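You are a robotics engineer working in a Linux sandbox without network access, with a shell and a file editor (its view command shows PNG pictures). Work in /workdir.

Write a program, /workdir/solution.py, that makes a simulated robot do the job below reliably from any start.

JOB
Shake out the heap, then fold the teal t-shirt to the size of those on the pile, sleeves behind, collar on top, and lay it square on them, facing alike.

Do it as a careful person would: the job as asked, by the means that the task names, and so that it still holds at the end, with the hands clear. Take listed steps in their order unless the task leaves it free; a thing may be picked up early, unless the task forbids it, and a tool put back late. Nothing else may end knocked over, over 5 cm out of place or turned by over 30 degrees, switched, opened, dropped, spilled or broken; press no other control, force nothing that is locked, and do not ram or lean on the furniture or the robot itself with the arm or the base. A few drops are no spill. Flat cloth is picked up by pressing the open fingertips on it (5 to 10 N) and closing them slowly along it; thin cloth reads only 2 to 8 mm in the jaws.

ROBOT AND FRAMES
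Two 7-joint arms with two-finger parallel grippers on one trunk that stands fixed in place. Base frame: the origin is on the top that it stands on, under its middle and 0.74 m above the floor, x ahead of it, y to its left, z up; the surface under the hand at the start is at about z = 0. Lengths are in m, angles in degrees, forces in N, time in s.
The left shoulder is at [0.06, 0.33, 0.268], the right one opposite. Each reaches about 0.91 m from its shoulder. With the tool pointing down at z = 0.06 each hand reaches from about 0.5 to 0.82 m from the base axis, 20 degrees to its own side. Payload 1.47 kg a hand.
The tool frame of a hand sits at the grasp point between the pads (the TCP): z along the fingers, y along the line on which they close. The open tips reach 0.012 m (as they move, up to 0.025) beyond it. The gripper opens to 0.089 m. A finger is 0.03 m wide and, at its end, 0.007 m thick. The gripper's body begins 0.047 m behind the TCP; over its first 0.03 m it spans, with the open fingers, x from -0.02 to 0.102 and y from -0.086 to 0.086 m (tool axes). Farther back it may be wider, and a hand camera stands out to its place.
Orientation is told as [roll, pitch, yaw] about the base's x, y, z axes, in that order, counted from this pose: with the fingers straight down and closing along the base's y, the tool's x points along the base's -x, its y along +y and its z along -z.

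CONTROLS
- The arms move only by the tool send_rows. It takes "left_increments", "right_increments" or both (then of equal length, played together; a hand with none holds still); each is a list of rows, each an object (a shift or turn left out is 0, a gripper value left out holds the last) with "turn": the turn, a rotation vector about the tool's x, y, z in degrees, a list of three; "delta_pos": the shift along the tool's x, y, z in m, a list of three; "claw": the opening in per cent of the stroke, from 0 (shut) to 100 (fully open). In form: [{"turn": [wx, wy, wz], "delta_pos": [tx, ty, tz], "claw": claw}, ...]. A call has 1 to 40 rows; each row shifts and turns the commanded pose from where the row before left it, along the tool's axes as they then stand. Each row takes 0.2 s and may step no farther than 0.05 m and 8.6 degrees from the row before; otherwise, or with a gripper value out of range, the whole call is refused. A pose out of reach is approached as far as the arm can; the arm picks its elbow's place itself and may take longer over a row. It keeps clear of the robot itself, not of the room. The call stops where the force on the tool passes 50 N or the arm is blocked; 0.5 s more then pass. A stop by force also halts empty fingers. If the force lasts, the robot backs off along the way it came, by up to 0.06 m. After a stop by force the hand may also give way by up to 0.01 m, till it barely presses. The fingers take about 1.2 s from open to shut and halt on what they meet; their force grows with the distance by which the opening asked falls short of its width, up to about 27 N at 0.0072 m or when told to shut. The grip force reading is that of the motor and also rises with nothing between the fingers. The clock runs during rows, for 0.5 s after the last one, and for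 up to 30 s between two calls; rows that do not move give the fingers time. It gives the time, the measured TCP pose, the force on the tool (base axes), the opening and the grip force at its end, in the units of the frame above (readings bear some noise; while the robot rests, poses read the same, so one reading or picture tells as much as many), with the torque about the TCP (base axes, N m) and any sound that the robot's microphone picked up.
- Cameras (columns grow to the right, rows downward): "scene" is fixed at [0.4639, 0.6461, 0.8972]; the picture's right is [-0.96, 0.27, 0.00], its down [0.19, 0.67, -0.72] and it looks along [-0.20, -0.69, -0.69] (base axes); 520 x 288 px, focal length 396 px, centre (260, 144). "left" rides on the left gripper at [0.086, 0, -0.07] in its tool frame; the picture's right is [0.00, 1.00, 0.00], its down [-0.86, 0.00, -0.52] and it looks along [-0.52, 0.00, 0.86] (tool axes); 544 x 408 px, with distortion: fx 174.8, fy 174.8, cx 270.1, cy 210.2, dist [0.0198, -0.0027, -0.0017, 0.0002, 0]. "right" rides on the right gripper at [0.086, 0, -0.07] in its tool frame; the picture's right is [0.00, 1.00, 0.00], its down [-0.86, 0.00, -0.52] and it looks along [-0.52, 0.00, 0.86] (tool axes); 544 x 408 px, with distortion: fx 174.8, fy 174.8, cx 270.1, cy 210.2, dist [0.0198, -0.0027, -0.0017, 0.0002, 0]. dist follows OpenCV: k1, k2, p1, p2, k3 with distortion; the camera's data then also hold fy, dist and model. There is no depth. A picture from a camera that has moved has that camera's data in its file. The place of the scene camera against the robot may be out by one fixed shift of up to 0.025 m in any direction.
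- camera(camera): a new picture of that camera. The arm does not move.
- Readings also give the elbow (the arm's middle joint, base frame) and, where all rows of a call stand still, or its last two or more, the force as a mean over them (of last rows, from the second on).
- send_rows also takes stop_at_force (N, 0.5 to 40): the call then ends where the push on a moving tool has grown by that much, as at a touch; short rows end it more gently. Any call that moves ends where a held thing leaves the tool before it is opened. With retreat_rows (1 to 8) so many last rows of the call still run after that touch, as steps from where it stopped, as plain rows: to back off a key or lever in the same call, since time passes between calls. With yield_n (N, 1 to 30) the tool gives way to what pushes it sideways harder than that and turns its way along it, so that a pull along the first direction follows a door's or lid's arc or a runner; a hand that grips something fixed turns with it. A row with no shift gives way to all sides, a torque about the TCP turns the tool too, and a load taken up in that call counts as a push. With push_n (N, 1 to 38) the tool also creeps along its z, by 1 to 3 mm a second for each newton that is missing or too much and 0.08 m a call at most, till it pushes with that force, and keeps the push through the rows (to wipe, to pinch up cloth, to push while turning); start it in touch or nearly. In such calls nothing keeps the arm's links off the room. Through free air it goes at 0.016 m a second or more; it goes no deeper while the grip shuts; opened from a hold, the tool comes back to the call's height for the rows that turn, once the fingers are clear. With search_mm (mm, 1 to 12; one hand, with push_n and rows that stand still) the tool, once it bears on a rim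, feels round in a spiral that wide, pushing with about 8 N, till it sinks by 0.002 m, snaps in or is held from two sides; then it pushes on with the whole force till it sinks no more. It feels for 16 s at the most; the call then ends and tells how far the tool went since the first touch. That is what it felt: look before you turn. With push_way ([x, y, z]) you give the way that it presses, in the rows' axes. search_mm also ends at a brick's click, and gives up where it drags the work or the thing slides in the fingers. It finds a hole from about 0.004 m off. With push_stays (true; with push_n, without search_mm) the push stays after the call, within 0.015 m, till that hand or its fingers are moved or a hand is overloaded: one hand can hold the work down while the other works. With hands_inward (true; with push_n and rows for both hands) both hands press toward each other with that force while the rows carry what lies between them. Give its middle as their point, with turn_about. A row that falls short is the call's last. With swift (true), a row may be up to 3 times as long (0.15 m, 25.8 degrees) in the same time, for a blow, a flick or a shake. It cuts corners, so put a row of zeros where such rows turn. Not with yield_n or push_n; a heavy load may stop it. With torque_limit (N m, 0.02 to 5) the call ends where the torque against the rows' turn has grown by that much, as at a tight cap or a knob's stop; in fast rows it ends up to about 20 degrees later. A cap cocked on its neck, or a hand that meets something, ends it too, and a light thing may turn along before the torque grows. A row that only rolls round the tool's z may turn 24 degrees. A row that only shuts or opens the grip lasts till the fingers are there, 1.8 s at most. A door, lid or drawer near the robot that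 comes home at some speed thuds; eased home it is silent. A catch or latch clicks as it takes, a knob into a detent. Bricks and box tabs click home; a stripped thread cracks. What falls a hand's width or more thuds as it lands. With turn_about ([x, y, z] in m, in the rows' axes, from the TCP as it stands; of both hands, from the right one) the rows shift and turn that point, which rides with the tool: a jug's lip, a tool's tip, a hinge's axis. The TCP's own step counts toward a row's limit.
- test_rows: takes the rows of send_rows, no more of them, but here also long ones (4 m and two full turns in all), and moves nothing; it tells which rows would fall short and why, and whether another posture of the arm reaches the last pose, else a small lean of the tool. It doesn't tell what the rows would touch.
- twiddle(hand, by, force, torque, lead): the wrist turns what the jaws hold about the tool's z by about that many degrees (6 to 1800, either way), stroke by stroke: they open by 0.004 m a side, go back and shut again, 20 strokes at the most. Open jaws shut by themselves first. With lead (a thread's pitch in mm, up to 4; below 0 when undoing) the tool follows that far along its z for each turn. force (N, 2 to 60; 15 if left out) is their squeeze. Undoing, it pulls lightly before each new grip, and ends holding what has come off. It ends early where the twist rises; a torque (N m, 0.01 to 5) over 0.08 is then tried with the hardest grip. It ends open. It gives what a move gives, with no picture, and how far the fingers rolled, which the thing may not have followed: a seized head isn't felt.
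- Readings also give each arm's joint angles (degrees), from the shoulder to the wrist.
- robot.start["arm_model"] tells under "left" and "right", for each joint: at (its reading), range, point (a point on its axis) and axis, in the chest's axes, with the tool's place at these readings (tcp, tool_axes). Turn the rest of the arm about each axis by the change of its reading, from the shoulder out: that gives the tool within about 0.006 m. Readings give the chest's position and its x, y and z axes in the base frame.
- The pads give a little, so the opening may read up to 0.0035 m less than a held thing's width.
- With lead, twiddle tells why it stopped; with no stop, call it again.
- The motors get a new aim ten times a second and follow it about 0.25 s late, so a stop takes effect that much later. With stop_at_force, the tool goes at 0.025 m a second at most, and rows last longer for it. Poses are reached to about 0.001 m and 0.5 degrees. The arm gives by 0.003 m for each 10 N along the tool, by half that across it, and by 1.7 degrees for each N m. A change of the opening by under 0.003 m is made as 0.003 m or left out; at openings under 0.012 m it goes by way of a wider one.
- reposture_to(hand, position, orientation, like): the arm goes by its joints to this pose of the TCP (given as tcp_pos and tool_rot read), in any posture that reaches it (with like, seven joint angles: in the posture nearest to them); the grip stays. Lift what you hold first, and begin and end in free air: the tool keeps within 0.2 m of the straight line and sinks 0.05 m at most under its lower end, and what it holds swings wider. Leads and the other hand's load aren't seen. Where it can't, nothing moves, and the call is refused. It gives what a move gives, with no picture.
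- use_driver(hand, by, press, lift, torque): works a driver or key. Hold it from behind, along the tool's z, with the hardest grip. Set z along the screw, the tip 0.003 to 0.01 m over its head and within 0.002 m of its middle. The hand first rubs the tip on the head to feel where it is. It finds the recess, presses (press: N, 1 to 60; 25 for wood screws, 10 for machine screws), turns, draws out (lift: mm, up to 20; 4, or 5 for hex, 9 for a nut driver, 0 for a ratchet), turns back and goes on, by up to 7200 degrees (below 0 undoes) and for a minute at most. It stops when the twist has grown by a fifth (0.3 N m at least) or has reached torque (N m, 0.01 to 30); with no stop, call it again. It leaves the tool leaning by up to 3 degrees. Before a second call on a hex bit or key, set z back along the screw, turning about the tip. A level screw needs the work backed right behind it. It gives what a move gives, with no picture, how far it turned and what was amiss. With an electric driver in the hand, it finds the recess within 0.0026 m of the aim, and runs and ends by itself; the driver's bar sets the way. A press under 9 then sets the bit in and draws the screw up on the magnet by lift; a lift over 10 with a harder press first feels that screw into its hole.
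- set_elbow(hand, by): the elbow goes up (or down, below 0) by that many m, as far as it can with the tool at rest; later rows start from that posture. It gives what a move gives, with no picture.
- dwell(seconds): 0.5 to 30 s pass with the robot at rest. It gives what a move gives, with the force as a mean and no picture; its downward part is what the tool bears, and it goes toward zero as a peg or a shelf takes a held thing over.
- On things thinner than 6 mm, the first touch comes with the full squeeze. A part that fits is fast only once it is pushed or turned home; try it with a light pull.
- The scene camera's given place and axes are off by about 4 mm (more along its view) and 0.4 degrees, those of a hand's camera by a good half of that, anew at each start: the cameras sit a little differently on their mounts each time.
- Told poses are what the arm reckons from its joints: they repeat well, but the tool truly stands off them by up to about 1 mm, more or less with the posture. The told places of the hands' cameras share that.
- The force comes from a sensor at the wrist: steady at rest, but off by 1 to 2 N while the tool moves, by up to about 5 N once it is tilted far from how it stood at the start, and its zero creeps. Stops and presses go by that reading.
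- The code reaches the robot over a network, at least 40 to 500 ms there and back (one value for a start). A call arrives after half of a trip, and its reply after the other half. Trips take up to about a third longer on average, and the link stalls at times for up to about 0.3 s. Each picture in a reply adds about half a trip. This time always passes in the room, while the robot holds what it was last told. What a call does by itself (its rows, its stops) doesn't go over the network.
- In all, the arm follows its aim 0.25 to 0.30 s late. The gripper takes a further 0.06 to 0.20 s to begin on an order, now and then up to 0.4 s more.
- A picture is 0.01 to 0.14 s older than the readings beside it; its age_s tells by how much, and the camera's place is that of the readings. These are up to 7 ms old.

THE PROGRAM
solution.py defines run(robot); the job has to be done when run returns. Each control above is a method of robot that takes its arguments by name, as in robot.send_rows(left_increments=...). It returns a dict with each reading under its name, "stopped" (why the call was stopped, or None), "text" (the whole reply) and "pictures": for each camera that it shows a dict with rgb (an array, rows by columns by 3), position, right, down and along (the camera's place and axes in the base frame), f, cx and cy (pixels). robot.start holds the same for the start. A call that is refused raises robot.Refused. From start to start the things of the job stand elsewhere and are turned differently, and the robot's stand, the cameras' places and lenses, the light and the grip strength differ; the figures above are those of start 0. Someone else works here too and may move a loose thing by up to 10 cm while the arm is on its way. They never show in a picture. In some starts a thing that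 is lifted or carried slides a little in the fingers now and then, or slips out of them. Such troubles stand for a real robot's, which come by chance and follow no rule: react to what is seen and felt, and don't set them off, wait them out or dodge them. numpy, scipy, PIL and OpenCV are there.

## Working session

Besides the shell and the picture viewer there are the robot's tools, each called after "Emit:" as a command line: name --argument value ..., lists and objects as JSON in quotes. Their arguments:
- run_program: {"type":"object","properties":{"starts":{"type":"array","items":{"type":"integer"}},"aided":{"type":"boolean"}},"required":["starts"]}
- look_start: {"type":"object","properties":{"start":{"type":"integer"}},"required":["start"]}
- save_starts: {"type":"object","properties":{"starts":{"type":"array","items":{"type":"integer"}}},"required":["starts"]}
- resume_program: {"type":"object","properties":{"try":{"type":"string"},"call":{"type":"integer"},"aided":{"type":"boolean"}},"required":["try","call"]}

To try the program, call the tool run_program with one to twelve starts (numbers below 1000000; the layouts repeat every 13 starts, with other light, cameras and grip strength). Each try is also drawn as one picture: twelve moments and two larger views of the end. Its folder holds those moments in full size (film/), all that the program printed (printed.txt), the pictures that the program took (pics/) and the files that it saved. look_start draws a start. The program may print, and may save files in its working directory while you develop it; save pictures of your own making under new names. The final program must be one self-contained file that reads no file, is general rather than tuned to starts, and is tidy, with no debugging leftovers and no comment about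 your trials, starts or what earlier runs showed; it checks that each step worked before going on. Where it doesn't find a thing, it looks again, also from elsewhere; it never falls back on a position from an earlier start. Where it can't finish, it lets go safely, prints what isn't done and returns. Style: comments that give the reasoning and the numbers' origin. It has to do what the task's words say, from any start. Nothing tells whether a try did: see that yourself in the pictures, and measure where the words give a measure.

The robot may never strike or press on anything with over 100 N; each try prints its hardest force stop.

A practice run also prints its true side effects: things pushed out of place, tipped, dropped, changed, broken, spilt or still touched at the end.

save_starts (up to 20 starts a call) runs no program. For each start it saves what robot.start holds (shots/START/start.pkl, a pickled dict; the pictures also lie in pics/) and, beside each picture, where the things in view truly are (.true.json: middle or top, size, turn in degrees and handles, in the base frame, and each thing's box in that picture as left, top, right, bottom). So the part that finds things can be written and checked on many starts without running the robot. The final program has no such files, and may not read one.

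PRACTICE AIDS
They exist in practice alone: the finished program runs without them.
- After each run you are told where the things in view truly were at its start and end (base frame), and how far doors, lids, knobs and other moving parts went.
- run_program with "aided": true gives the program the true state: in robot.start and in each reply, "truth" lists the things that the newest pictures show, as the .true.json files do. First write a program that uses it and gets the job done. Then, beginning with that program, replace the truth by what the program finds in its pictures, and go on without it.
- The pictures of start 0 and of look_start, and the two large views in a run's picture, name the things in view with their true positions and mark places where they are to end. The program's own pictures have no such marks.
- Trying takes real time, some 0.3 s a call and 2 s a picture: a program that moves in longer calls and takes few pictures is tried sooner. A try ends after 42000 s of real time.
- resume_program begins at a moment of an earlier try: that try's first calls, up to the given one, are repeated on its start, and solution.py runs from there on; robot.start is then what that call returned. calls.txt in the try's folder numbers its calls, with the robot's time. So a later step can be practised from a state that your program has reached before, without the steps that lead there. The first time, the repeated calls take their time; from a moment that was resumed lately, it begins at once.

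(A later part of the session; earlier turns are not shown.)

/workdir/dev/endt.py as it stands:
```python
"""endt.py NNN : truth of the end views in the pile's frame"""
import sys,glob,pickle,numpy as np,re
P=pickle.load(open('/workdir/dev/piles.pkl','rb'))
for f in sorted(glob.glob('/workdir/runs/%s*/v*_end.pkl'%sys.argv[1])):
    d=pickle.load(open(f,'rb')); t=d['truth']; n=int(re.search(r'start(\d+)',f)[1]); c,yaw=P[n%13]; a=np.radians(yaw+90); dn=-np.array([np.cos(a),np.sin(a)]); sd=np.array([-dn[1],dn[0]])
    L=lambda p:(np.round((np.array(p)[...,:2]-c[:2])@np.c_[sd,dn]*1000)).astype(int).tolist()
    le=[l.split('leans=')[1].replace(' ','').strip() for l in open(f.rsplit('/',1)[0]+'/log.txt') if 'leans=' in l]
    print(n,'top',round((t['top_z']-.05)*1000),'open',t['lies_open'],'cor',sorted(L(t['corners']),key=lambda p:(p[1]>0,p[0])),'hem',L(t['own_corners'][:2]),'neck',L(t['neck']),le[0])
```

View /workdir/dev/m.png

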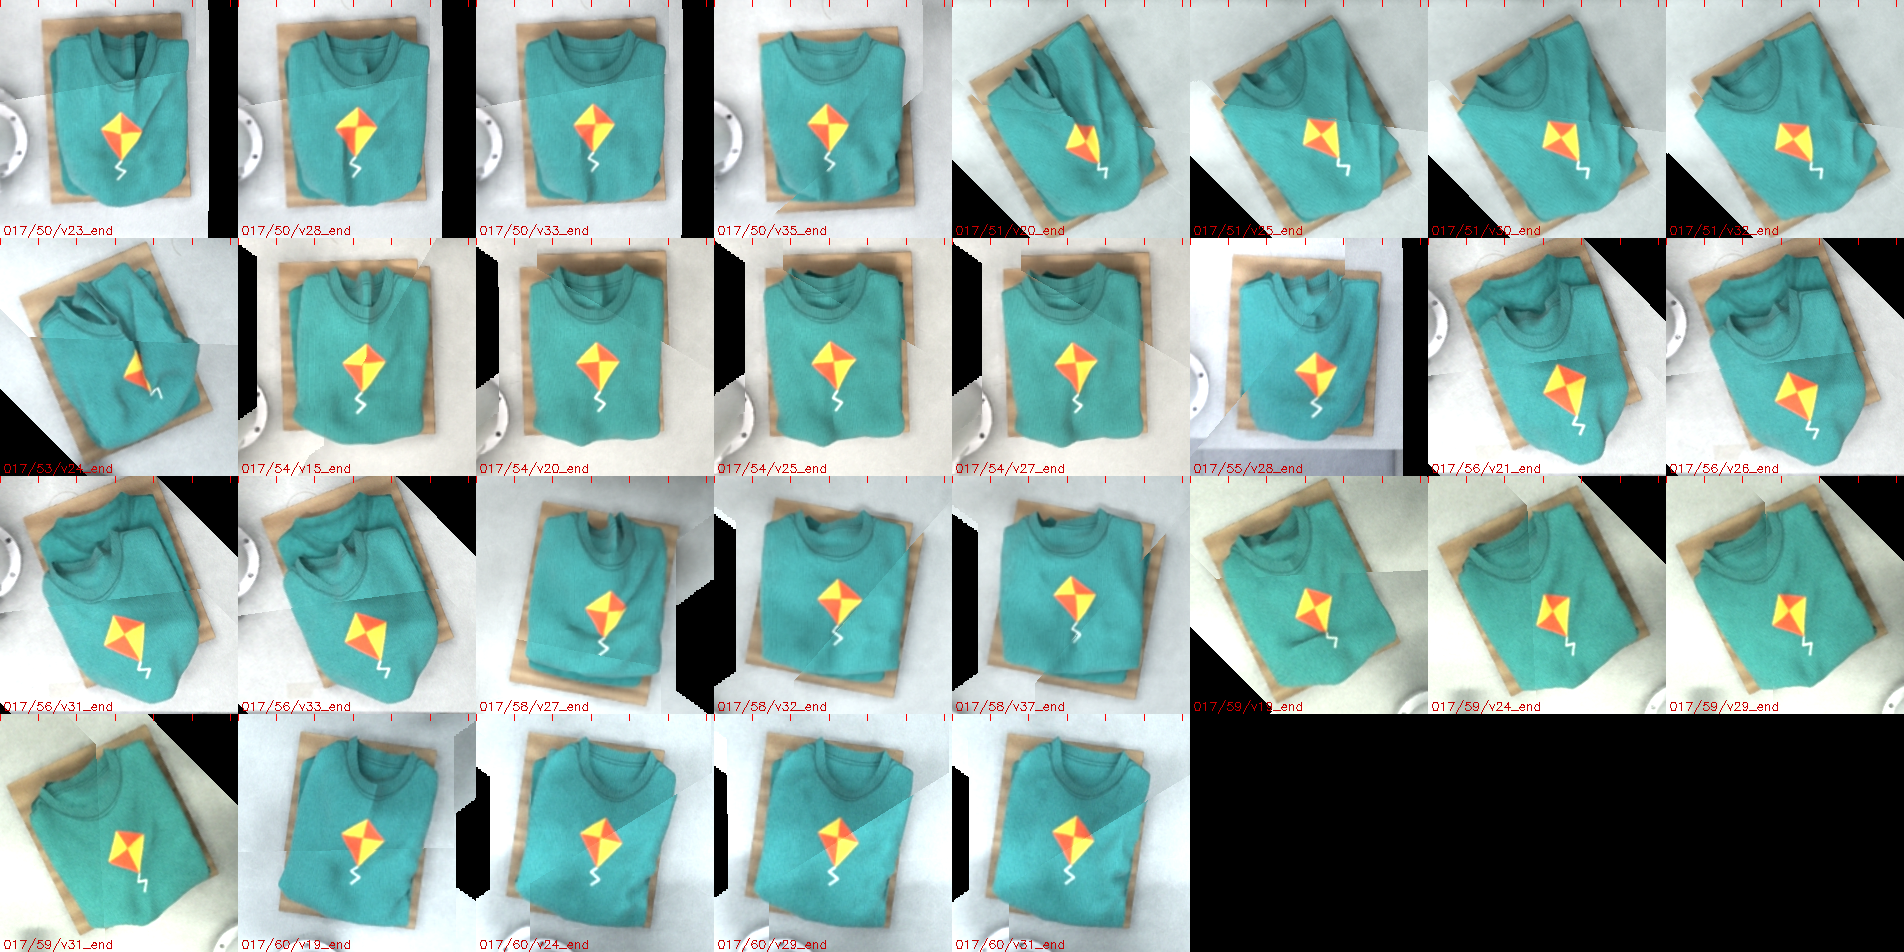

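```bash
cd /workdir/dev && tail -n 30 rnd.out | cut -c1-200; python3 endt.py 017 | cut -c1-220
```

```text
CASE 12 [ 0.312 -0.425] -53 1 1
12 ok t 264.7 rep 49 cpu 16 rais:-1/121 rais:9/10 carr:20/14 carr:13/68
CASE 0 [ 0.006 -0.598] -101 1 1
0 ok t 266.4 rep 49 cpu 15 rais:10/11 carr:8/15
CASE 1 [ 0.215 -0.032] -57 -1 1
1 FAIL the arms have no room for spreading the shirt t 57.3 rep 13 cpu 19 
  WHY -0.026 arms -0.014 at 0/47
  WHY -0.026 arms -0.014 at 0/47
CASE 2 [ 0.176 -0.536] -73 -1 1
2 ok t 278.3 rep 45 cpu 16 rais:9/14 carr:17/14 carr:6/22
CASE 3 [ 0.172 -0.519] -64 -1 0
3 ok t 283.4 rep 50 cpu 18 rais:-11/124 rais:13/13 carr:23/11 carr:17/33
CASE 4 [ 0.004 -0.551] -82 -1 0
4 ok t 279.8 rep 53 cpu 16 rais:-5/121 rais:-5/123 rais:5/14 rais:-4/119 rais:24/5 carr:9/12
CASE 5 [ 0.178 -0.099] -106 -1 1
5 ok t 282.3 rep 61 cpu 23 rais:-8/129 rais:-28/144 rais:-10/132 rais:-55/179 rais:30/0 carr:6/15 carr:12/39 carr:-33/657
CASE 6 [ 0.347 -0.463] -90 -1 0
6 ok t 265.9 rep 45 cpu 16 rais:-19/135 rais:-5/124 rais:-4/121 rais:5/14 rais:22/3 carr:30/13 carr:22/17
CASE 7 [ 0.252 -0.122] -79 1 1
7 ok t 298.1 rep 62 cpu 19 rais:-25/143 rais:-8/130 rais:-28/152 rais:-10/132 rais:30/0 carr:4/24 carr:10/36
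CASE 8 [ 0.271 -0.425] -99 -1 1
8 ok t 263.0 rep 45 cpu 17 rais:-22/134 rais:-21/136 rais:-22/136 rais:-22/135 rais:30/1 carr:20/19 carr:17/27 carr:6/67
CASE 9 [ 0.275 -0.407] -75 -1 0
9 ok t 259.6 rep 44 cpu 17 rais:-5/123 rais:-5/122 rais:-4/120 rais:4/14 rais:30/3 carr:24/19 carr:15/27 carr:-1/224
CASE 10 [ 0.395 -0.442] -97 -1 0
10 ok t 274.0 rep 50 cpu 20 rais:-11/124 rais:13/12 carr:30/13 carr:26/16
CASE 11 [ 0.055 -0.564] -97 -1 0
11 ok t 260.9 rep 45 cpu 16 rais:-5/122 rais:-19/134 rais:5/14 rais:-4/119 rais:21/6 carr:6/16
CASE 12 [ 0.371 -0.421] -48 -1 0
12 ok t 269.3 rep 46 cpu 17 rais:-11/124 rais:8/15 rais:-4/118 rais:4/15 rais:30/4 carr:27/6 carr:20/15
50 top 52 open 0.25 cor [[-65, -104], [100, -91], [-65, 84], [77, 91]] hem [[-23, -101], [19, -77]] neck [22, -104] ['right',-268,0,[-30,0],[-45,0],[0,-8],[-15,0],[0,0],[-30,0],[-30,0],[-45,0],[-30,0]]
50 top 42 open 0.26 cor [[-74, -102], [114, -86], [-64, 85], [65, 104]] hem [[-30, -100], [22, -78]] neck [18, -104] ['right',-268,0,[-30,0],[-45,0],[0,-8],[-15,0],[0,0],[-30,0],[-30,0],[-45,0],[-30,0]]
50 top 43 open 0.26 cor [[-78, -106], [112, -86], [-65, 86], [74, 97]] hem [[-33, -99], [22, -78]] neck [10, -105] ['right',-268,0,[-30,0],[-45,0],[0,-8],[-15,0],[0,0],[-30,0],[-30,0],[-45,0],[-30,0]]
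50 top 43 open 0.26 cor [[-87, -106], [108, -86], [-66, 86], [71, 96]] hem [[-34, -98], [19, -78]] neck [3, -105] ['right',-268,0,[-30,0],[-45,0],[0,-8],[-15,0],[0,0],[-30,0],[-30,0],[-45,0],[-30,0]]
51 top 58 open 0.25 cor [[-80, -98], [78, -121], [-61, 96], [90, 68]] hem [[-15, -68], [31, -86]] neck [-8, -113] ['right',-55,6,[15,-6],[-15,-6],[-15,-6],[-15,-6],[-30,-6],[-45,-7],[-45,-7],[-45,-7],[-45,-7]]
51 top 42 open 0.27 cor [[-99, -95], [97, -118], [-66, 97], [91, 71]] hem [[-21, -70], [34, -85]] neck [-14, -116] ['right',-55,6,[15,-6],[-15,-6],[-15,-6],[-15,-6],[-30,-6],[-45,-7],[-45,-7],[-45,-7],[-45,-7]]
51 top 42 open 0.28 cor [[-103, -91], [101, -111], [-65, 99], [92, 73]] hem [[-26, -70], [36, -82]] neck [-11, -115] ['right',-55,6,[15,-6],[-15,-6],[-15,-6],[-15,-6],[-30,-6],[-45,-7],[-45,-7],[-45,-7],[-45,-7]]
51 top 41 open 0.28 cor [[-112, -90], [92, -112], [-75, 95], [89, 71]] hem [[-34, -71], [31, -81]] neck [-20, -113] ['right',-55,6,[15,-6],[-15,-6],[-15,-6],[-15,-6],[-30,-6],[-45,-7],[-45,-7],[-45,-7],[-45,-7]]
53 top 66 open 0.24 cor [[-85, -67], [57, -113], [-64, 99], [83, 53]] hem [[-46, -67], [76, -96]] neck [-18, -91] ['right',-64,0,[0,0],[-15,0],[-15,0],[-15,0],[-30,0],[-30,0],[-30,0],[-15,0],[0,0]]
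54 top 49 open 0.26 cor [[-61, -102], [98, -91], [-84, 83], [79, 115]] hem [[-23, -77], [19, -52]] neck [13, -101] ['right',-87,0,[0,0],[-15,0],[0,0],[-15,0],[-15,0],[-30,0],[-30,0],[-15,0],[-30,0]]
54 top 46 open 0.26 cor [[-85, -98], [92, -93], [-86, 89], [76, 111]] hem [[-38, -78], [10, -55]] neck [-1, -102] ['right',-87,0,[0,0],[-15,0],[0,0],[-15,0],[-15,0],[-30,0],[-30,0],[-15,0],[-30,0]]
54 top 43 open 0.27 cor [[-102, -94], [76, -99], [-90, 93], [76, 100]] hem [[-46, -78], [1, -55]] neck [-18, -101] ['right',-87,0,[0,0],[-15,0],[0,0],[-15,0],[-15,0],[-30,0],[-30,0],[-15,0],[-30,0]]
54 top 43 open 0.26 cor [[-102, -91], [78, -101], [-90, 92], [78, 101]] hem [[-45, -78], [2, -56]] neck [-17, -101] ['right',-87,0,[0,0],[-15,0],[0,0],[-15,0],[-15,0],[-30,0],[-30,0],[-15,0],[-30,0]]
55 top 57 open 0.24 cor [[-90, -79], [94, -100], [-67, 110], [58, 87]] hem [[-24, -71], [-7, -63]] neck [0, -101] ['right',-273,0,[-15,0],[-15,0],[-30,0],[-30,0],[-15,0],[-30,0],[-30,0],[-45,0],[-30,0]]
56 top 42 open 0.24 cor [[-81, -43], [94, -38], [-70, 139], [58, 138]] hem [[-64, -33], [0, -25]] neck [7, -30] ['right',-69,0,[0,0],[-15,0],[0,0],[0,0],[-15,-8],[-45,0],[-45,0],[-30,0],[-30,0]]
56 top 36 open 0.25 cor [[-97, -35], [81, -36], [-71, 139], [64, 132]] hem [[-75, -28], [1, -24]] neck [-9, -35] ['right',-69,0,[0,0],[-15,0],[0,0],[0,0],[-15,-8],[-45,0],[-45,0],[-30,0],[-30,0]]
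56 top 34 open 0.25 cor [[-101, -34], [66, -42], [-71, 145], [60, 137]] hem [[-80, -23], [1, -24]] neck [-28, -35] ['right',-69,0,[0,0],[-15,0],[0,0],[0,0],[-15,-8],[-45,0],[-45,0],[-30,0],[-30,0]]
56 top 37 open 0.25 cor [[-95, -34], [74, -39], [-72, 143], [60, 137]] hem [[-73, -25], [7, -24]] neck [-15, -36] ['right',-69,0,[0,0],[-15,0],[0,0],[0,0],[-15,-8],[-45,0],[-45,0],[-30,0],[-30,0]]
58 top 58 open 0.25 cor [[-85, -84], [71, -109], [-81, 90], [104, 81]] hem [[-23, -74], [16, -73]] neck [1, -94] ['right',-98,6,[15,-6],[-15,-6],[-15,-6],[-15,-6],[-30,-6],[-30,-6],[-30,-6],[-15,-6],[0,-6]]
58 top 39 open 0.27 cor [[-109, -76], [82, -112], [-80, 96], [101, 79]] hem [[-41, -79], [16, -81]] neck [-23, -97] ['right',-98,6,[15,-6],[-15,-6],[-15,-6],[-15,-6],[-30,-6],[-30,-6],[-30,-6],[-15,-6],[0,-6]]
58 top 37 open 0.27 cor [[-114, -78], [74, -116], [-81, 98], [97, 77]] hem [[-48, -79], [13, -82]] neck [-32, -103] ['right',-98,6,[15,-6],[-15,-6],[-15,-6],[-15,-6],[-30,-6],[-30,-6],[-30,-6],[-15,-6],[0,-6]]
59 top 53 open 0.26 cor [[-82, -89], [88, -99], [-87, 86], [81, 106]] hem [[-43, -86], [19, -62]] neck [-9, -91] ['right',-60,0,[0,0],[-15,8],[-15,0],[-15,0],[-15,0],[-30,0],[-30,0],[-15,0],[0,0]]
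59 top 39 open 0.27 cor [[-97, -78], [81, -99], [-89, 100], [85, 100]] hem [[-48, -90], [12, -62]] neck [-17, -99] ['right',-60,0,[0,0],[-15,8],[-15,0],[-15,0],[-15,0],[-30,0],[-30,0],[-15,0],[0,0]]
59 top 37 open 0.27 cor [[-103, -75], [75, -101], [-89, 102], [85, 100]] hem [[-48, -90], [10, -62]] neck [-22, -97] ['right',-60,0,[0,0],[-15,8],[-15,0],[-15,0],[-15,0],[-30,0],[-30,0],[-15,0],[0,0]]
59 top 37 open 0.27 cor [[-95, -75], [84, -101], [-88, 98], [88, 102]] hem [[-44, -91], [17, -62]] neck [-14, -97] ['right',-60,0,[0,0],[-15,8],[-15,0],[-15,0],[-15,0],[-30,0],[-30,0],[-15,0],[0,0]]
60 top 42 open 0.28 cor [[-62, -106], [105, -92], [-88, 95], [88, 121]] hem [[-13, -70], [46, -31]] neck [23, -110] ['right',-94,6,[15,-6],[-15,-6],[-15,-6],[-15,-6],[-15,-6],[-30,-6],[-30,-6],[0,-6],[15,-6]]
60 top 36 open 0.29 cor [[-66, -103], [112, -89], [-88, 97], [87, 122]] hem [[-15, -70], [52, -30]] neck [21, -115] ['right',-94,6,[15,-6],[-15,-6],[-15,-6],[-15,-6],[-15,-6],[-30,-6],[-30,-6],[0,-6],[15,-6]]
60 top 36 open 0.29 cor [[-71, -101], [109, -91], [-88, 98], [89, 123]] hem [[-19, -69], [52, -31]] neck [17, -114] ['right',-94,6,[15,-6],[-15,-6],[-15,-6],[-15,-6],[-15,-6],[-30,-6],[-30,-6],[0,-6],[15,-6]]
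60 top 37 open 0.29 cor [[-76, -101], [105, -90], [-90, 99], [88, 122]] hem [[-20, -70], [51, -31]] neck [14, -115] ['right',-94,6,[15,-6],[-15,-6],[-15,-6],[-15,-6],[-15,-6],[-30,-6],[-30,-6],[0,-6],[15,-6]]
```

```bash
cd /workdir/dev && cat src/i_*.py
```

```text
# ---------------------------------------------------------------- the job

BEND = 0.0075       # the cloth that the bend of a crease takes up
RIDGE = 0.07        # the height of a ridge that is gathered twice with the whole stroke


class Job(Worker):
    """Shakes the shirt out, lays it flat, folds its sides under, and halves it on the way to the pile.

    Each stage first looks whether the stage before has worked, then does its part, and returns
    the next stage."""

    def __init__(self, robot):
        super().__init__(robot)
        self.turnings = 0        # since the shirt was last shaken out
        self.setbacks = 0
        # Once the shirt has been laid down by one side: the ways to its hem and to its other side.
        self.to_hem, self.to_free = None, -self.room.ahead
        self.creased = False     # whether it was then held along a crease

    # ---- shaking out

    def hang(self, cloth, tips):
        """The left hand lifts the shirt by one of tips, shakes it, and trails it along the table."""
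        middle = self.middle_run()

        def option(tip, beyond):
            grasp, out = cloth.tip_near(tip, self.inset())
            pinch = Pinch(grasp, across(out), READY, twists=ANY_TWIST, surface=0.006)
            # The shirt is 0.5 m long from corner to corner.
            top = self.spot(0.17, middle + beyond, 0.5)

            def to(point, choices=HIGH_LEANS, weight=0.2):
                return through([point], 0, (-90, 0, 90), choices, weight)

            return pinch, {"left": [
                pinch.approach(),
                through([above(0.7 * grasp + 0.3 * self.room.place(0.17, middle), 0.22)], 0, (-50, 0, 50), HIGH_LEANS, 0.3),
                to(self.spot(0.17, middle, 0.42)), to(top), Step([[top - [0, 0, 0.11], top] * 3]),
                to(self.spot(0.16, middle - 0.05, 0.27)), to(self.spot(0.15, middle - 0.29, 0.03), LOW_LEANS, 0.5)]}

        pinch, plan = self.first_with_room((option(tip, beyond) for tip in tips for beyond in (0.2, 0.14)),
                                           "lifting the shirt")
        self.take(plan, {"left": pinch})
        self.carry(plan.legs[1:4], speed=0.35)
        self.shake(plan.legs[4])
        note("hung")
        self.carry(plan.legs[5:], speed=0.3)
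        note("trailed")

    def shake_out(self, cloth):
        """Hangs the shirt from one end after another, and spreads it between the last two.

        What trails farthest behind the hand is a sleeve or a corner of the hem. Spread between a
        sleeve and the opposite corner, the shirt shows its collar and one whole side."""
        self.turnings, self.to_hem = 0, None
        # Tips at the wall are those that were held last time, and one that gave trouble is passed over.
        tips = sorted(cloth.sharpest(), key=lambda tip: self.room.depth(tip) < 0.14)[self.setbacks % 3:]
        for _ in range(4):
            if not self.body.holding:
                self.hang(cloth, tips)
            cloth = self.find_shirt((0.03, 0.3))
            if cloth is None:
                break
            end = cloth.farthest(-self.room.left)
            # From a true end it trails 0.37 m or more.
            length = np.linalg.norm(end - self.body.aim["left"][:2])
            note("length", length=length)
            if length > 0.36:
                grasp, out = cloth.tip_near(end, self.inset())
                try:
                    self.spread({"right": Pinch(grasp, across(out), twists=ANY_TWIST, surface=0.005)}, 0.47, Lay(0.3))
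                    return self.flatten
                except Missed:
                    self.misses += 1
                    self.release(["right"])
            else:
                tips = sorted(cloth.sharpest(), key=lambda tip: self.room.run(tip) < self.room.run(end) - 0.06)
                self.release()
        raise Failure("the shirt stays tangled")

    def spread(self, pinches, widest, lay, turns=None):
        """Both hands lift the shirt, pull it taut (widest apart at most), shake it and lay it down.

        turns gives a hand a turn of its own on the way."""
        body, room = self.body, self.room
        held = {h: pinches[h].point if h in pinches else body.aim[h][:2] for h in HANDS}
        width = min(widest, np.linalg.norm(held["left"] - held["right"]))
        turns = {h: wrap(heading(room.left) - heading(held["left"] - held["right"]) + (turns or {}).get(h, 0))
                 for h in HANDS}
        twists, high = (-35, 0, 35), lay.hanging + 0.035

        def place(hand, width, middle, depth, z):
            return self.spot(depth, middle + SIDES[hand] * width / 2, z)

        def laying(hand, width, middle, front):
            at, depth = partial(place, hand, width, middle), lay.held_at(front)
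            first, second, last = ([at(*point) for point in stretch] for stretch in lay.way(front))
            return [Step([[at(depth, high)]]), Step([[at(depth - 0.06 * lay.toward, high - 0.01), at(depth, high)] * 2]),
                    Step([first]), through(second, turns[hand], twists, HIGH_LEANS, 0.7, lay.pitch / 2 * room.ahead),
                    through(last, turns[hand], (-20, 0, 20), LOW_LEANS, 4, lay.pitch * room.ahead)]

        def lifting(hand, middle, front):
            top = place(hand, width, middle, lay.held_at(front), high)
            return [pinches[hand].approach() if hand in pinches else STAY,
                    through([above(0.6 * held[hand] + 0.4 * top[:2], 0.2)], 0.4 * turns[hand], twists, HIGH_LEANS, 0.3),
                    through([top], turns[hand], twists, HIGH_LEANS, 0.5),
                    *laying(hand, max(width, widest - 0.04), middle, front)]

        (middle, front), plan = self.first_with_room(((s, {h: lifting(h, *s) for h in HANDS}) for s in self.sites(lay.front)),
                                                     "spreading the shirt", body.LEAST_MARGIN)
        self.take(plan, pinches)
        self.carry(plan.legs[1:3], speed=0.3)
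        for apart in np.arange(widest, width + 0.005, -0.03):
            plan = body.search({h: [Step([[place(h, apart, middle, lay.held_at(front), high)]])] for h in HANDS})
            if plan.margin >= body.LEAST_MARGIN:
                body.move(plan.legs, speed=0.025, stop_at_force=2.5)
                break
        # Cloth that is laid down stretched would spring back into folds.
        width = np.linalg.norm((body.aim["left"] - body.aim["right"])[:2]) - 0.015
        note("stretched", width=width, site=np.round([middle, front], 3), start=lay.front)
        _, plan = self.first_with_room(((w, {h: laying(h, w, middle, front - less) for h in HANDS})
                                        for w in (width, width - 0.03) for less in (0, 0.03, 0.07)),
                                       "laying the shirt down", body.LEAST_MARGIN, -0.002)
        body.go(plan.legs[:1])
        self.shake(plan.legs[1])
        self.carry(plan.legs[2:3], speed=0.03)      # slowly, while the swinging dies down
        note("still", photos=len(pinches) == 2)
        self.carry(plan.legs[3:], speed=0.16)
        note("spread", lay="%s%+d" % ("tuck" if lay.tuck else "flip", lay.toward), pitch=[round(body.aim[h][4:] @ room.ahead) for h in HANDS])
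        self.to_free, self.creased = -lay.toward * room.ahead, False
        self.release()

    def sites(self, front):
        """Runs at which both hands might lay the shirt, each with a depth as near to front as may be."""
        room, middle = self.room, self.middle_run()
        shifts = [0, -0.035] + ([0.035] if middle + 0.3 < room.run(room.pile.corners()).min() else [])
        # The shirt has to stay in front of the post or an arm that stands between the hands.
        columns = [np.zeros(2)] + [arm.base for arm in self.body.arms.values()]
        front = min([front] + [room.depth(c) - 0.085 for c in columns if abs(room.run(c) - middle) < 0.2])
        return [(middle + shift, front - less) for less in (0, 0.02, 0.045, 0.09) for shift in shifts]

    # ---- laying it flat

    def flatten(self):
        """Takes the shirt, however it lies, one step nearer to lying face up with its sides folded under."""
        cloth = self.find_shirt()
        if cloth is None or self.room.run(cloth.centre) > self.middle_run() + 0.17:
            return self.fetch(cloth)
        self.turnings += 1
        if self.to_hem is not None and cloth.print is not None and cloth.area > 0.075 and self.turnings < 9:
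            sheet = Sheet(cloth, self.to_hem, self.to_free)
            note("sheet", cloth=cloth, frame=sheet.frame, **sheet.faults())
            if max(sheet.faults().values()) < 1:
                return self.fold_side(sheet)
        match = cloth.match(self.to_free)
        parts = match.parts
        note("match", cloth=cloth, match=match)
        face_up = cloth.print is not None and np.linalg.norm(match.frame.local(cloth.print) - [0, OUTLINE.PRINT]) < 0.065
        # The outline meets a tangle's rim by up to 0.46; a true match shows its collar, and its
        # sleeve or else its side.
        known = (match.score > 0.48 and parts["collar"] + parts["sleeve"] > 1.05
                 or cloth.area > 0.088 and parts["collar"] > 0.7 and parts["side"] > 0.55)
        # Spread by one side it covers 0.08 square metres or more, unless a part is caught in a fold.
        usable = cloth.area > (0.062 if self.to_hem is None else 0.079) and (match.score > 0.42 if face_up else known and cloth.print is None)
        if usable and self.turnings < 8:
            return self.smooth(cloth, match, face_up)
        hem = cloth.hem() if self.turnings < 3 else None
        return self.shake_out(cloth) if hem is None else self.spread_by_hem(cloth, hem)

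    def spread_by_hem(self, cloth, ends):
        """Hung from both ends of its hem, the shirt falls open, though its sleeves droop."""
        left, right = sorted(ends, key=self.room.run)
        along = unit(right - left)
        self.spread({hand: Pinch(cloth.nearest(end - 0.025 * SIDES[hand] * along, self.inset() - 0.002), across(along),
                                 twists=(0, -20, 20, -40, 40), surface=0.005) for hand, end in zip(HANDS, (left, right))},
                    0.3, Lay(OUTLINE.LENGTH - 0.03, -1))
        self.turnings, self.to_hem, self.to_free = 2, None, -self.room.left
        return self.flatten

    def smooth(self, cloth, match, face_up):
        """Hung from one shoulder and the hem's corner below it, the shirt has no part that could
        droop, so it can be laid down flat, and face up."""
        frame = match.frame
        tip = cloth.nearest(frame.at(match.side * (OUTLINE.HALF_WIDTH + 0.03), OUTLINE.LENGTH + 0.04))
        # Where the hem lies folded over on top, the fingers catch that flap, which runs mirrored.
        crease = cloth.flap_on_top(match)
        down = frame.down if crease is None else mirrored(frame.down, crease)
        note("flap", top=crease is not None)
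        hem = Pinch(cloth.tip_near(tip, self.inset() - 0.003)[0], across(down), twists=(0, -20, 20, -40, 40), surface=0.005)
        # A sleeve that will lie on top must not cover the print, so its shoulder is taken farther out.
        # The hem's flap would stay hooked over the line between the hands, if that passed beneath it.
        x, at_hem = 0.14 if crease is not None else 0.115 if face_up else 0.125, self.hand_toward(frame.down)
        outward = np.sign(match.side * frame.side @ self.room.ahead)
        self.spread({at_hem: hem, OTHER[at_hem]: Pinch(self.shoulder(cloth, frame, match.side * x), frame.side, twists=(0, -15, 15))},
                    0.37, Lay(OUTLINE.HALF_SPAN + x, outward if face_up else -outward, face_up),
                    {at_hem: heading(frame.down) - heading(down)})
        self.to_hem = -SIDES[at_hem] * self.room.left
        return self.flatten

    def hand_toward(self, way):
        return "left" if way @ self.room.left > 0 else "right"

    def shoulder(self, cloth, frame, x):
        edge = cloth.edge(frame.at(x, OUTLINE.top_edge(x)), -frame.down, 0.03)
        return cloth.nearest(edge + (self.inset() + 0.003) * frame.down, 0.016)

    # ---- folding

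    def strip_width(self):
        """The width to fold to: less than the pile's, as the creases ease when the shirt is carried."""
        return self.room.pile.width - V["narrower"]

    def fold_side(self, sheet):
        """Takes the flat shirt by both ends of a crease, and folds the side beyond it under."""
        cloth, frame, side, corner = sheet.cloth, sheet.frame, sheet.side, sheet.corner
        at_hem, half = self.hand_toward(frame.down), self.strip_width() / 2
        edge, strays = sheet.crease()
        neck, kite, tip = side * edge.local(np.array([frame.origin, cloth.print, corner.tip]))[:, 0]
        note("crease", strays=strays, neck=neck, kite=kite, tip=tip)

        def pinches(x, hem, **how):
            hem = cloth.edge(hem, frame.down, 0.04) - self.inset() * frame.down
            return {hand: Pinch(place, side * frame.side, twists=(0, -15, 15), **how)
                    for hand, place in ((at_hem, hem), (OTHER[at_hem], self.shoulder(cloth, frame, side * x)))}

        # The creases run together a little toward the hem, which must not show at the end.
        hem = corner.tip - (OUTLINE.HALF_WIDTH - half - BEND + V["taper"]) * corner.out
        if self.creased and strays < 0.012 and abs(neck - half) < 0.016 and abs(kite - half) < 0.02 and tip > 2 * half + 0.02:
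            x = (3 * half - neck) / 2 + BEND
            too_wide = side * edge.local(hem)[0] - (neck + x - 2 * V["taper"])
            self.tuck(pinches(x, hem - max(too_wide, too_wide / 2) * corner.out, one_sided=1), neck + x)
            return self.stack
        self.spread(pinches(half + BEND, hem), 0.38,
                    Lay(OUTLINE.HALF_SPAN + half + BEND, np.sign(self.to_free @ self.room.ahead), True))
        self.creased = True
        note("first crease")
        return self.flatten

    def tuck(self, pinches, width):
        """Swings the shirt's middle up about its first crease, till the second side hangs free, and
        lays it back on that side."""
        along = unit(pinches["left"].point - pinches["right"].point)
        out = across(along) * np.sign(across(along) @ self.to_free)
        high = width - V["rise"]
        back = high - 0.03

        def steps(hand):
            # The hands draw apart by a few millimetres, so that the crease between them is straight.
            start = pinches[hand].point - 0.004 * SIDES[hand] * along
            way = [(0.35 * back, 0.65 * high, 0, 0.5), (back, high, 0, 0.5), (0.055, 0.06, -15, 1), (-V["drag"], 0.014, -30, 4)]
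            return [pinches[hand].approach()] + [through([above(start - gone * out, z)], 0, (0, -15, 15), LOW_LEANS, weight, pitch * out)
                                                 for gone, z, pitch, weight in way]

        _, plan = self.first_with_room([(0, {h: steps(h) for h in HANDS})], "folding the second side")
        self.take(plan, pinches)
        self.carry(plan.legs[1:3], speed=0.14)
        note("raised", photos=True)
        self.carry(plan.legs[3:], speed=0.12)
        note("spread", lay="second", pitch=[round(self.body.aim[h][4:] @ out) for h in HANDS])
        self.to_free, self.creased = -self.to_free, False
        self.release()

    def unfold(self, cloth):
        """Lifts a badly folded strip by the ends of its first crease, so that it falls open again."""
        room, out = self.room, self.to_free
        tips = {h: cloth.farthest(unit(out - side * room.left)) for h, side in SIDES.items()}
        self.spread({h: Pinch(cloth.nearest(tip, self.inset()), out, twists=(0, -15, 15), surface=0.005) for h, tip in tips.items()},
                    0.38, Lay(OUTLINE.HALF_SPAN + self.strip_width() / 2 - 0.01, np.sign(out @ room.ahead), True))
        self.turnings = 2
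        return self.flatten

    def stack(self):
        """Lifts the strip by its middle, which folds the hem behind, and lays it on the pile."""
        depth = self.room.depth(self.body.aim["left"][:2] + 0.11 * self.to_free)
        cloth = self.find_shirt((depth - 0.13, depth + 0.13), 0.03, 0.009)
        if cloth is None or cloth.print is None:
            return self.flatten
        strip = Strip(cloth, self.to_hem)
        note("measure", width=strip.width, length=strip.length, uneven=strip.uneven, collar=strip.collar)
        if strip.length < 0.38 or strip.width > 0.25:
            return self.flatten
        faults = [abs(strip.width - self.strip_width()), strip.uneven, OUTLINE.LENGTH + 0.005 - strip.length,
                  0.025 if strip.collar is None else abs(strip.collar[0])]
        if max(faults) > (0.018 if self.body.clock() < V["patience"] / 2 else 0.03):
            return self.unfold(cloth)
        # The upper half has to cover the hem.
        self.to_pile(strip.frame, max(self.find_pile().length + V["fold"], strip.length / 2))
        return self.inspect

    # ---- onto the pile, and off it again

    def round_base(self, hand, start, end):
        """Three places on the way from start to end that keep hanging cloth off the arm's own base."""
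        base = self.body.arms[hand].base
        away = np.linspace(start, end, 5)[1:-1] - base
        return base + away * np.maximum(1, 0.25 / np.linalg.norm(away, axis=1))[:, None]

    def way_to_pile(self, hand, turn, start, fold):
        """Steps that lift the shirt at start, and lay it on the pile from its collar to its fold."""
        pile, hanging = self.room.pile, fold - RIDGE
        onward, high = pile.frame.down, pile.top + hanging + 0.045
        # The bend of the fold takes up 0.01 m.
        end = pile.frame.at(0, (pile.length - fold + 0.01) / 2 + hanging)
        # The shirt is drawn along for the last bit, which pulls its lower half straight.
        over = end - (hanging + V["pull"]) * onward
        via = self.round_base(hand, start, over)

        def to(points, z, share, pitch, weight):
            way = direction(heading(onward) + (share - 1) * turn)
            choices = pitches(way, range(-60, 31, 15), (-20, -8, 0, 8, 20))
            # A lean to the side would hang the shirt askew.
            return Step(through([above(p, z) for p in points], share * turn, (0,), choices).choices,
                        weight * (((choices @ way + pitch) / 30) ** 2 + (choices @ across(way) / 7) ** 2))

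        # Fingers that point toward the collar bend the hanging shirt so that its sides stay shut.
        pitch = V["pitch"]
        return [Step([[above(start, 0.012)]]), to([start], hanging / 2, 0, 15, 0.7), to([start], hanging + 0.035, 0, 30, 0.7),
                *(to([place], high - pile.top * (pile.outside(place) > 0.16), share, 30, 0.5)
                  for place, share in zip(via, (0.25, 0.5, 0.75))),
                to([over], high, 1, pitch, 5), Step([[above(over, high - 0.03)]]),
                to([(over + end) / 2], pile.top + hanging / 2 + 0.022, 1, pitch - 5, 3), to([end], pile.top + V["endz"], 1, pitch - 10, 3)]

    def raise_ridge(self, frame, fold):
        """Pinches up a ridge across the strip at fold and leaves it standing; gives its middle.

        A hand at each side keeps it straight, and holds each folded side to the layers above it."""
        def pinch(x, one_sided=0.0):
            return Pinch(frame.at(x, fold), -frame.down, STROKE, one_sided, surface=0.007, easy_tilt=18 if x else 3)

        options = [{h: pinch(x * side) for h, side in SIDES.items()} for x in (0.048, -0.048, 0.06, -0.06) if V["two"]]
        pinches, plan = self.first_with_room(((o, {h: [p.approach()] for h, p in o.items()})
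                                              for o in options + [{h: pinch(0, 0.5)} for h in HANDS[::-1]]), "raising a ridge")
        self.take(plan, pinches)
        note("ridge", gaps=[round(self.body.gap(h) * 1000, 1) for h in pinches], tilts=[round(self.body.aim[h][4:] @ frame.side) for h in pinches], photos=True)
        self.release()
        return np.mean([p.point for p in pinches.values()], 0)

    def to_pile(self, frame, fold):
        """Lifts the strip by a ridge across it at fold, which folds the hem behind, and lays it on the pile.

        The ridge is gathered twice, so that the fingers reach the sleeves beneath it and hold them, too."""
        body, pile = self.body, self.room.pile
        pinch = Pinch(self.raise_ridge(frame, fold), -frame.down, STROKE, 1, surface=0.009, easy_tilt=3)

        def options():
            for hand, arm in body.arms.items():
                # The wrist cannot turn all round, so the longer way may be the only one.
                swing = wrap(heading(pile.middle - arm.base) - heading(pinch.point - arm.base))
                for turn in wrap(heading(pile.frame.down) - heading(frame.down)) + np.array([0, -360, 360]):
                    if abs(turn - swing) < 240 and np.linalg.norm(pile.middle - arm.base) < 0.8:
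                        # Tilted fingers would press beside the middle, and miss a sleeve.
                        yield (hand, turn), {hand: [pinch.approach((0, -6, 6, -12, 12, -20, 20))] + self.way_to_pile(hand, turn, pinch.point, fold)}

        (hand, turn), plan = self.first_with_room(options(), "carrying the folded shirt", 1)
        self.take(plan, {hand: pinch})
        note("gathered", gap=body.gap(hand) * 1000, photos=True)
        note("leans", leans=[hand, round(turn), round(plan.legs[0][hand][-1, 4:] @ frame.side)] + [np.round([l[hand][-1, 4:] @ w, l[hand][-1, 4:] @ across(w)]).astype(int).tolist() for l, w in zip(plan.legs[2:], direction(heading(frame.down) + turn * np.array([0, 0, .25, .5, .75, 1, 1, 1, 1])).T)])
        self.carry(plan.legs[1:4], speed=0.14)
        note("lifted", photos=True)
        self.carry(plan.legs[4:8], speed=0.2)
        self.carry(plan.legs[8:9], speed=0.025)      # slowly, while the swinging dies down
        note("over pile", photos=True)
        self.carry(plan.legs[9:], speed=0.1)
        note("on pile", photos=True)
        self.release(depth=0.07)

    def stroke(self, place, way):
        """Smooths the shirt on the pile: the fingers press on it lightly at place, and open along way."""
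        pinch = Pinch(place, way, READY, twists=(0, -15, 15), surface=self.room.pile.top + 0.02, easy_tilt=10)
        hand, plan = self.first_with_room(((h, {h: [pinch.approach(), Step([[above(place, pinch.surface + 0.07)]])]})
                                           for h in self.hands_for(place)), "smoothing the shirt", self.body.LEAST_MARGIN)
        self.sweep(plan, {hand: pinch}, STROKE, V["press"])
        note("stroked", tilt=np.linalg.norm(self.body.aim[hand][4:]), photos=True)
        self.body.go(plan.legs[1:], speed=0.12)
        self.body.grip({hand: READY})

    def nudge(self, shift):
        body, pile = self.body, self.room.pile
        pinch = Pinch(pile.middle, pile.frame.side, STROKE, twists=(0, -15, 15), surface=pile.top + 0.035, easy_tilt=10)
        hand, plan = self.first_with_room(((h, {h: [pinch.approach()]}) for h in self.hands_for(pile.middle)), "nudging", body.LEAST_MARGIN)
        body.begin(plan)
        body.grip({hand: STROKE})
        body.go(plan.legs)
        body.go([{hand: body.aim[hand][None] - [0, 0, 0.015, 0, 0, 0]}])
        done = np.concatenate([np.zeros(6), np.linspace(0, 1, 6)])
        path = np.tile(body.aim[hand], (len(done), 1))
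        path[:, :2] += np.outer(done, shift) + np.outer(0.0006 * (-1) ** np.arange(len(done)), pile.frame.down)
        body.send({hand: path}, push_n=V["nudge"])
        body.go([{hand: body.aim[hand][None] + [0, 0, 0.09, 0, 0, 0]}], speed=0.12)
        body.grip({hand: READY})

    def packet(self):
        shots = self.look_down_on(self.room.pile.corners(), 1.5)
        note("end", view=TopView(self.room, shots, 0.065))
        packet = Packet(self.room, shots)
        note("packet", thickness=packet.thickness, shift=packet.shift.round(3), collar=packet.collar, overhang=packet.overhang.ravel().round(3))
        note("placed", photos=True)
        return packet

    def inspect(self):
        """Looks whether the shirt lies neatly on the pile."""
        frame = self.room.pile.frame
        packet = self.packet()
        for _ in range(2):
            for y, way in ((0.05, frame.side), (0.11, frame.side), (0.17, frame.down)):
                try:
                    self.stroke(frame.at(np.clip(packet.shift[0], -0.02, 0.02), y), way)
                except Failure as failure:
                    note("no stroke", why=failure)
            packet = self.packet()
        self.nudge(-0.015 * np.sign(packet.shift[0]) * frame.side)
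        packet = self.packet()
        if V["again"]:
            return self.fetch(None)
        if packet.collar is not None and abs(packet.collar[0]) < 0.025 and packet.overhang.max() < 0.025 and packet.thickness > 0.008:
            return None
        if self.body.clock() > V["patience"]:
            return None
        return self.fetch(None)

    def fetch(self, cloth):
        """Brings the shirt back between the arms: from where cloth lies, or else from the pile."""
        room, pile = self.room, self.room.pile
        goal = room.place(0.2, self.middle_run() - 0.05)
        places = [pile.middle + 0.03 * self.misses * direction(130 * self.misses)] if cloth is None else [
            cloth.nearest(cloth.centre, 0.03), cloth.nearest(goal, 0.03)]

        def option(hand, place):
            pinch = Pinch(place, room.left, READY, twists=ANY_TWIST, surface=0.008 + room.ground(place) + 0.012 * (cloth is None))
            way = [[above(place, 0.28)], [above(p, 0.3) for p in self.round_base(hand, place, goal)]]
            return (hand, pinch), {hand: [pinch.approach()] + [through(w, 0, (-60, 0, 60), HIGH_LEANS, 0.3) for w in way]
                                   + [through([above(goal, 0.08)], 0, (-90, 0, 90), LOW_LEANS, 0.3)]}

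        (hand, pinch), plan = self.first_with_room((option(h, p) for p in places for h in HANDS[::-1]), "fetching the shirt")
        self.take(plan, {hand: pinch})
        self.carry(plan.legs[1:])
        note("fetched", photos=True)
        self.release()
        return self.flatten

    def run(self):
        self.body.grip({h: READY for h in HANDS})
        self.find_pile()
        stage = self.flatten
        while stage and self.setbacks < 20 and self.body.clock() < 1500:
            try:
                stage = stage()
            except Missed as failure:
                note("MISSED", why=failure)
                self.misses += 1
                self.setbacks += 1
                self.let_go()
            except Failure as failure:
                note("FAILED", why=failure)
                self.setbacks += 1
                self.turnings += 2
                self.to_hem, self.to_free = None, -self.to_free
                self.let_go()
                stage = self.flatten
```

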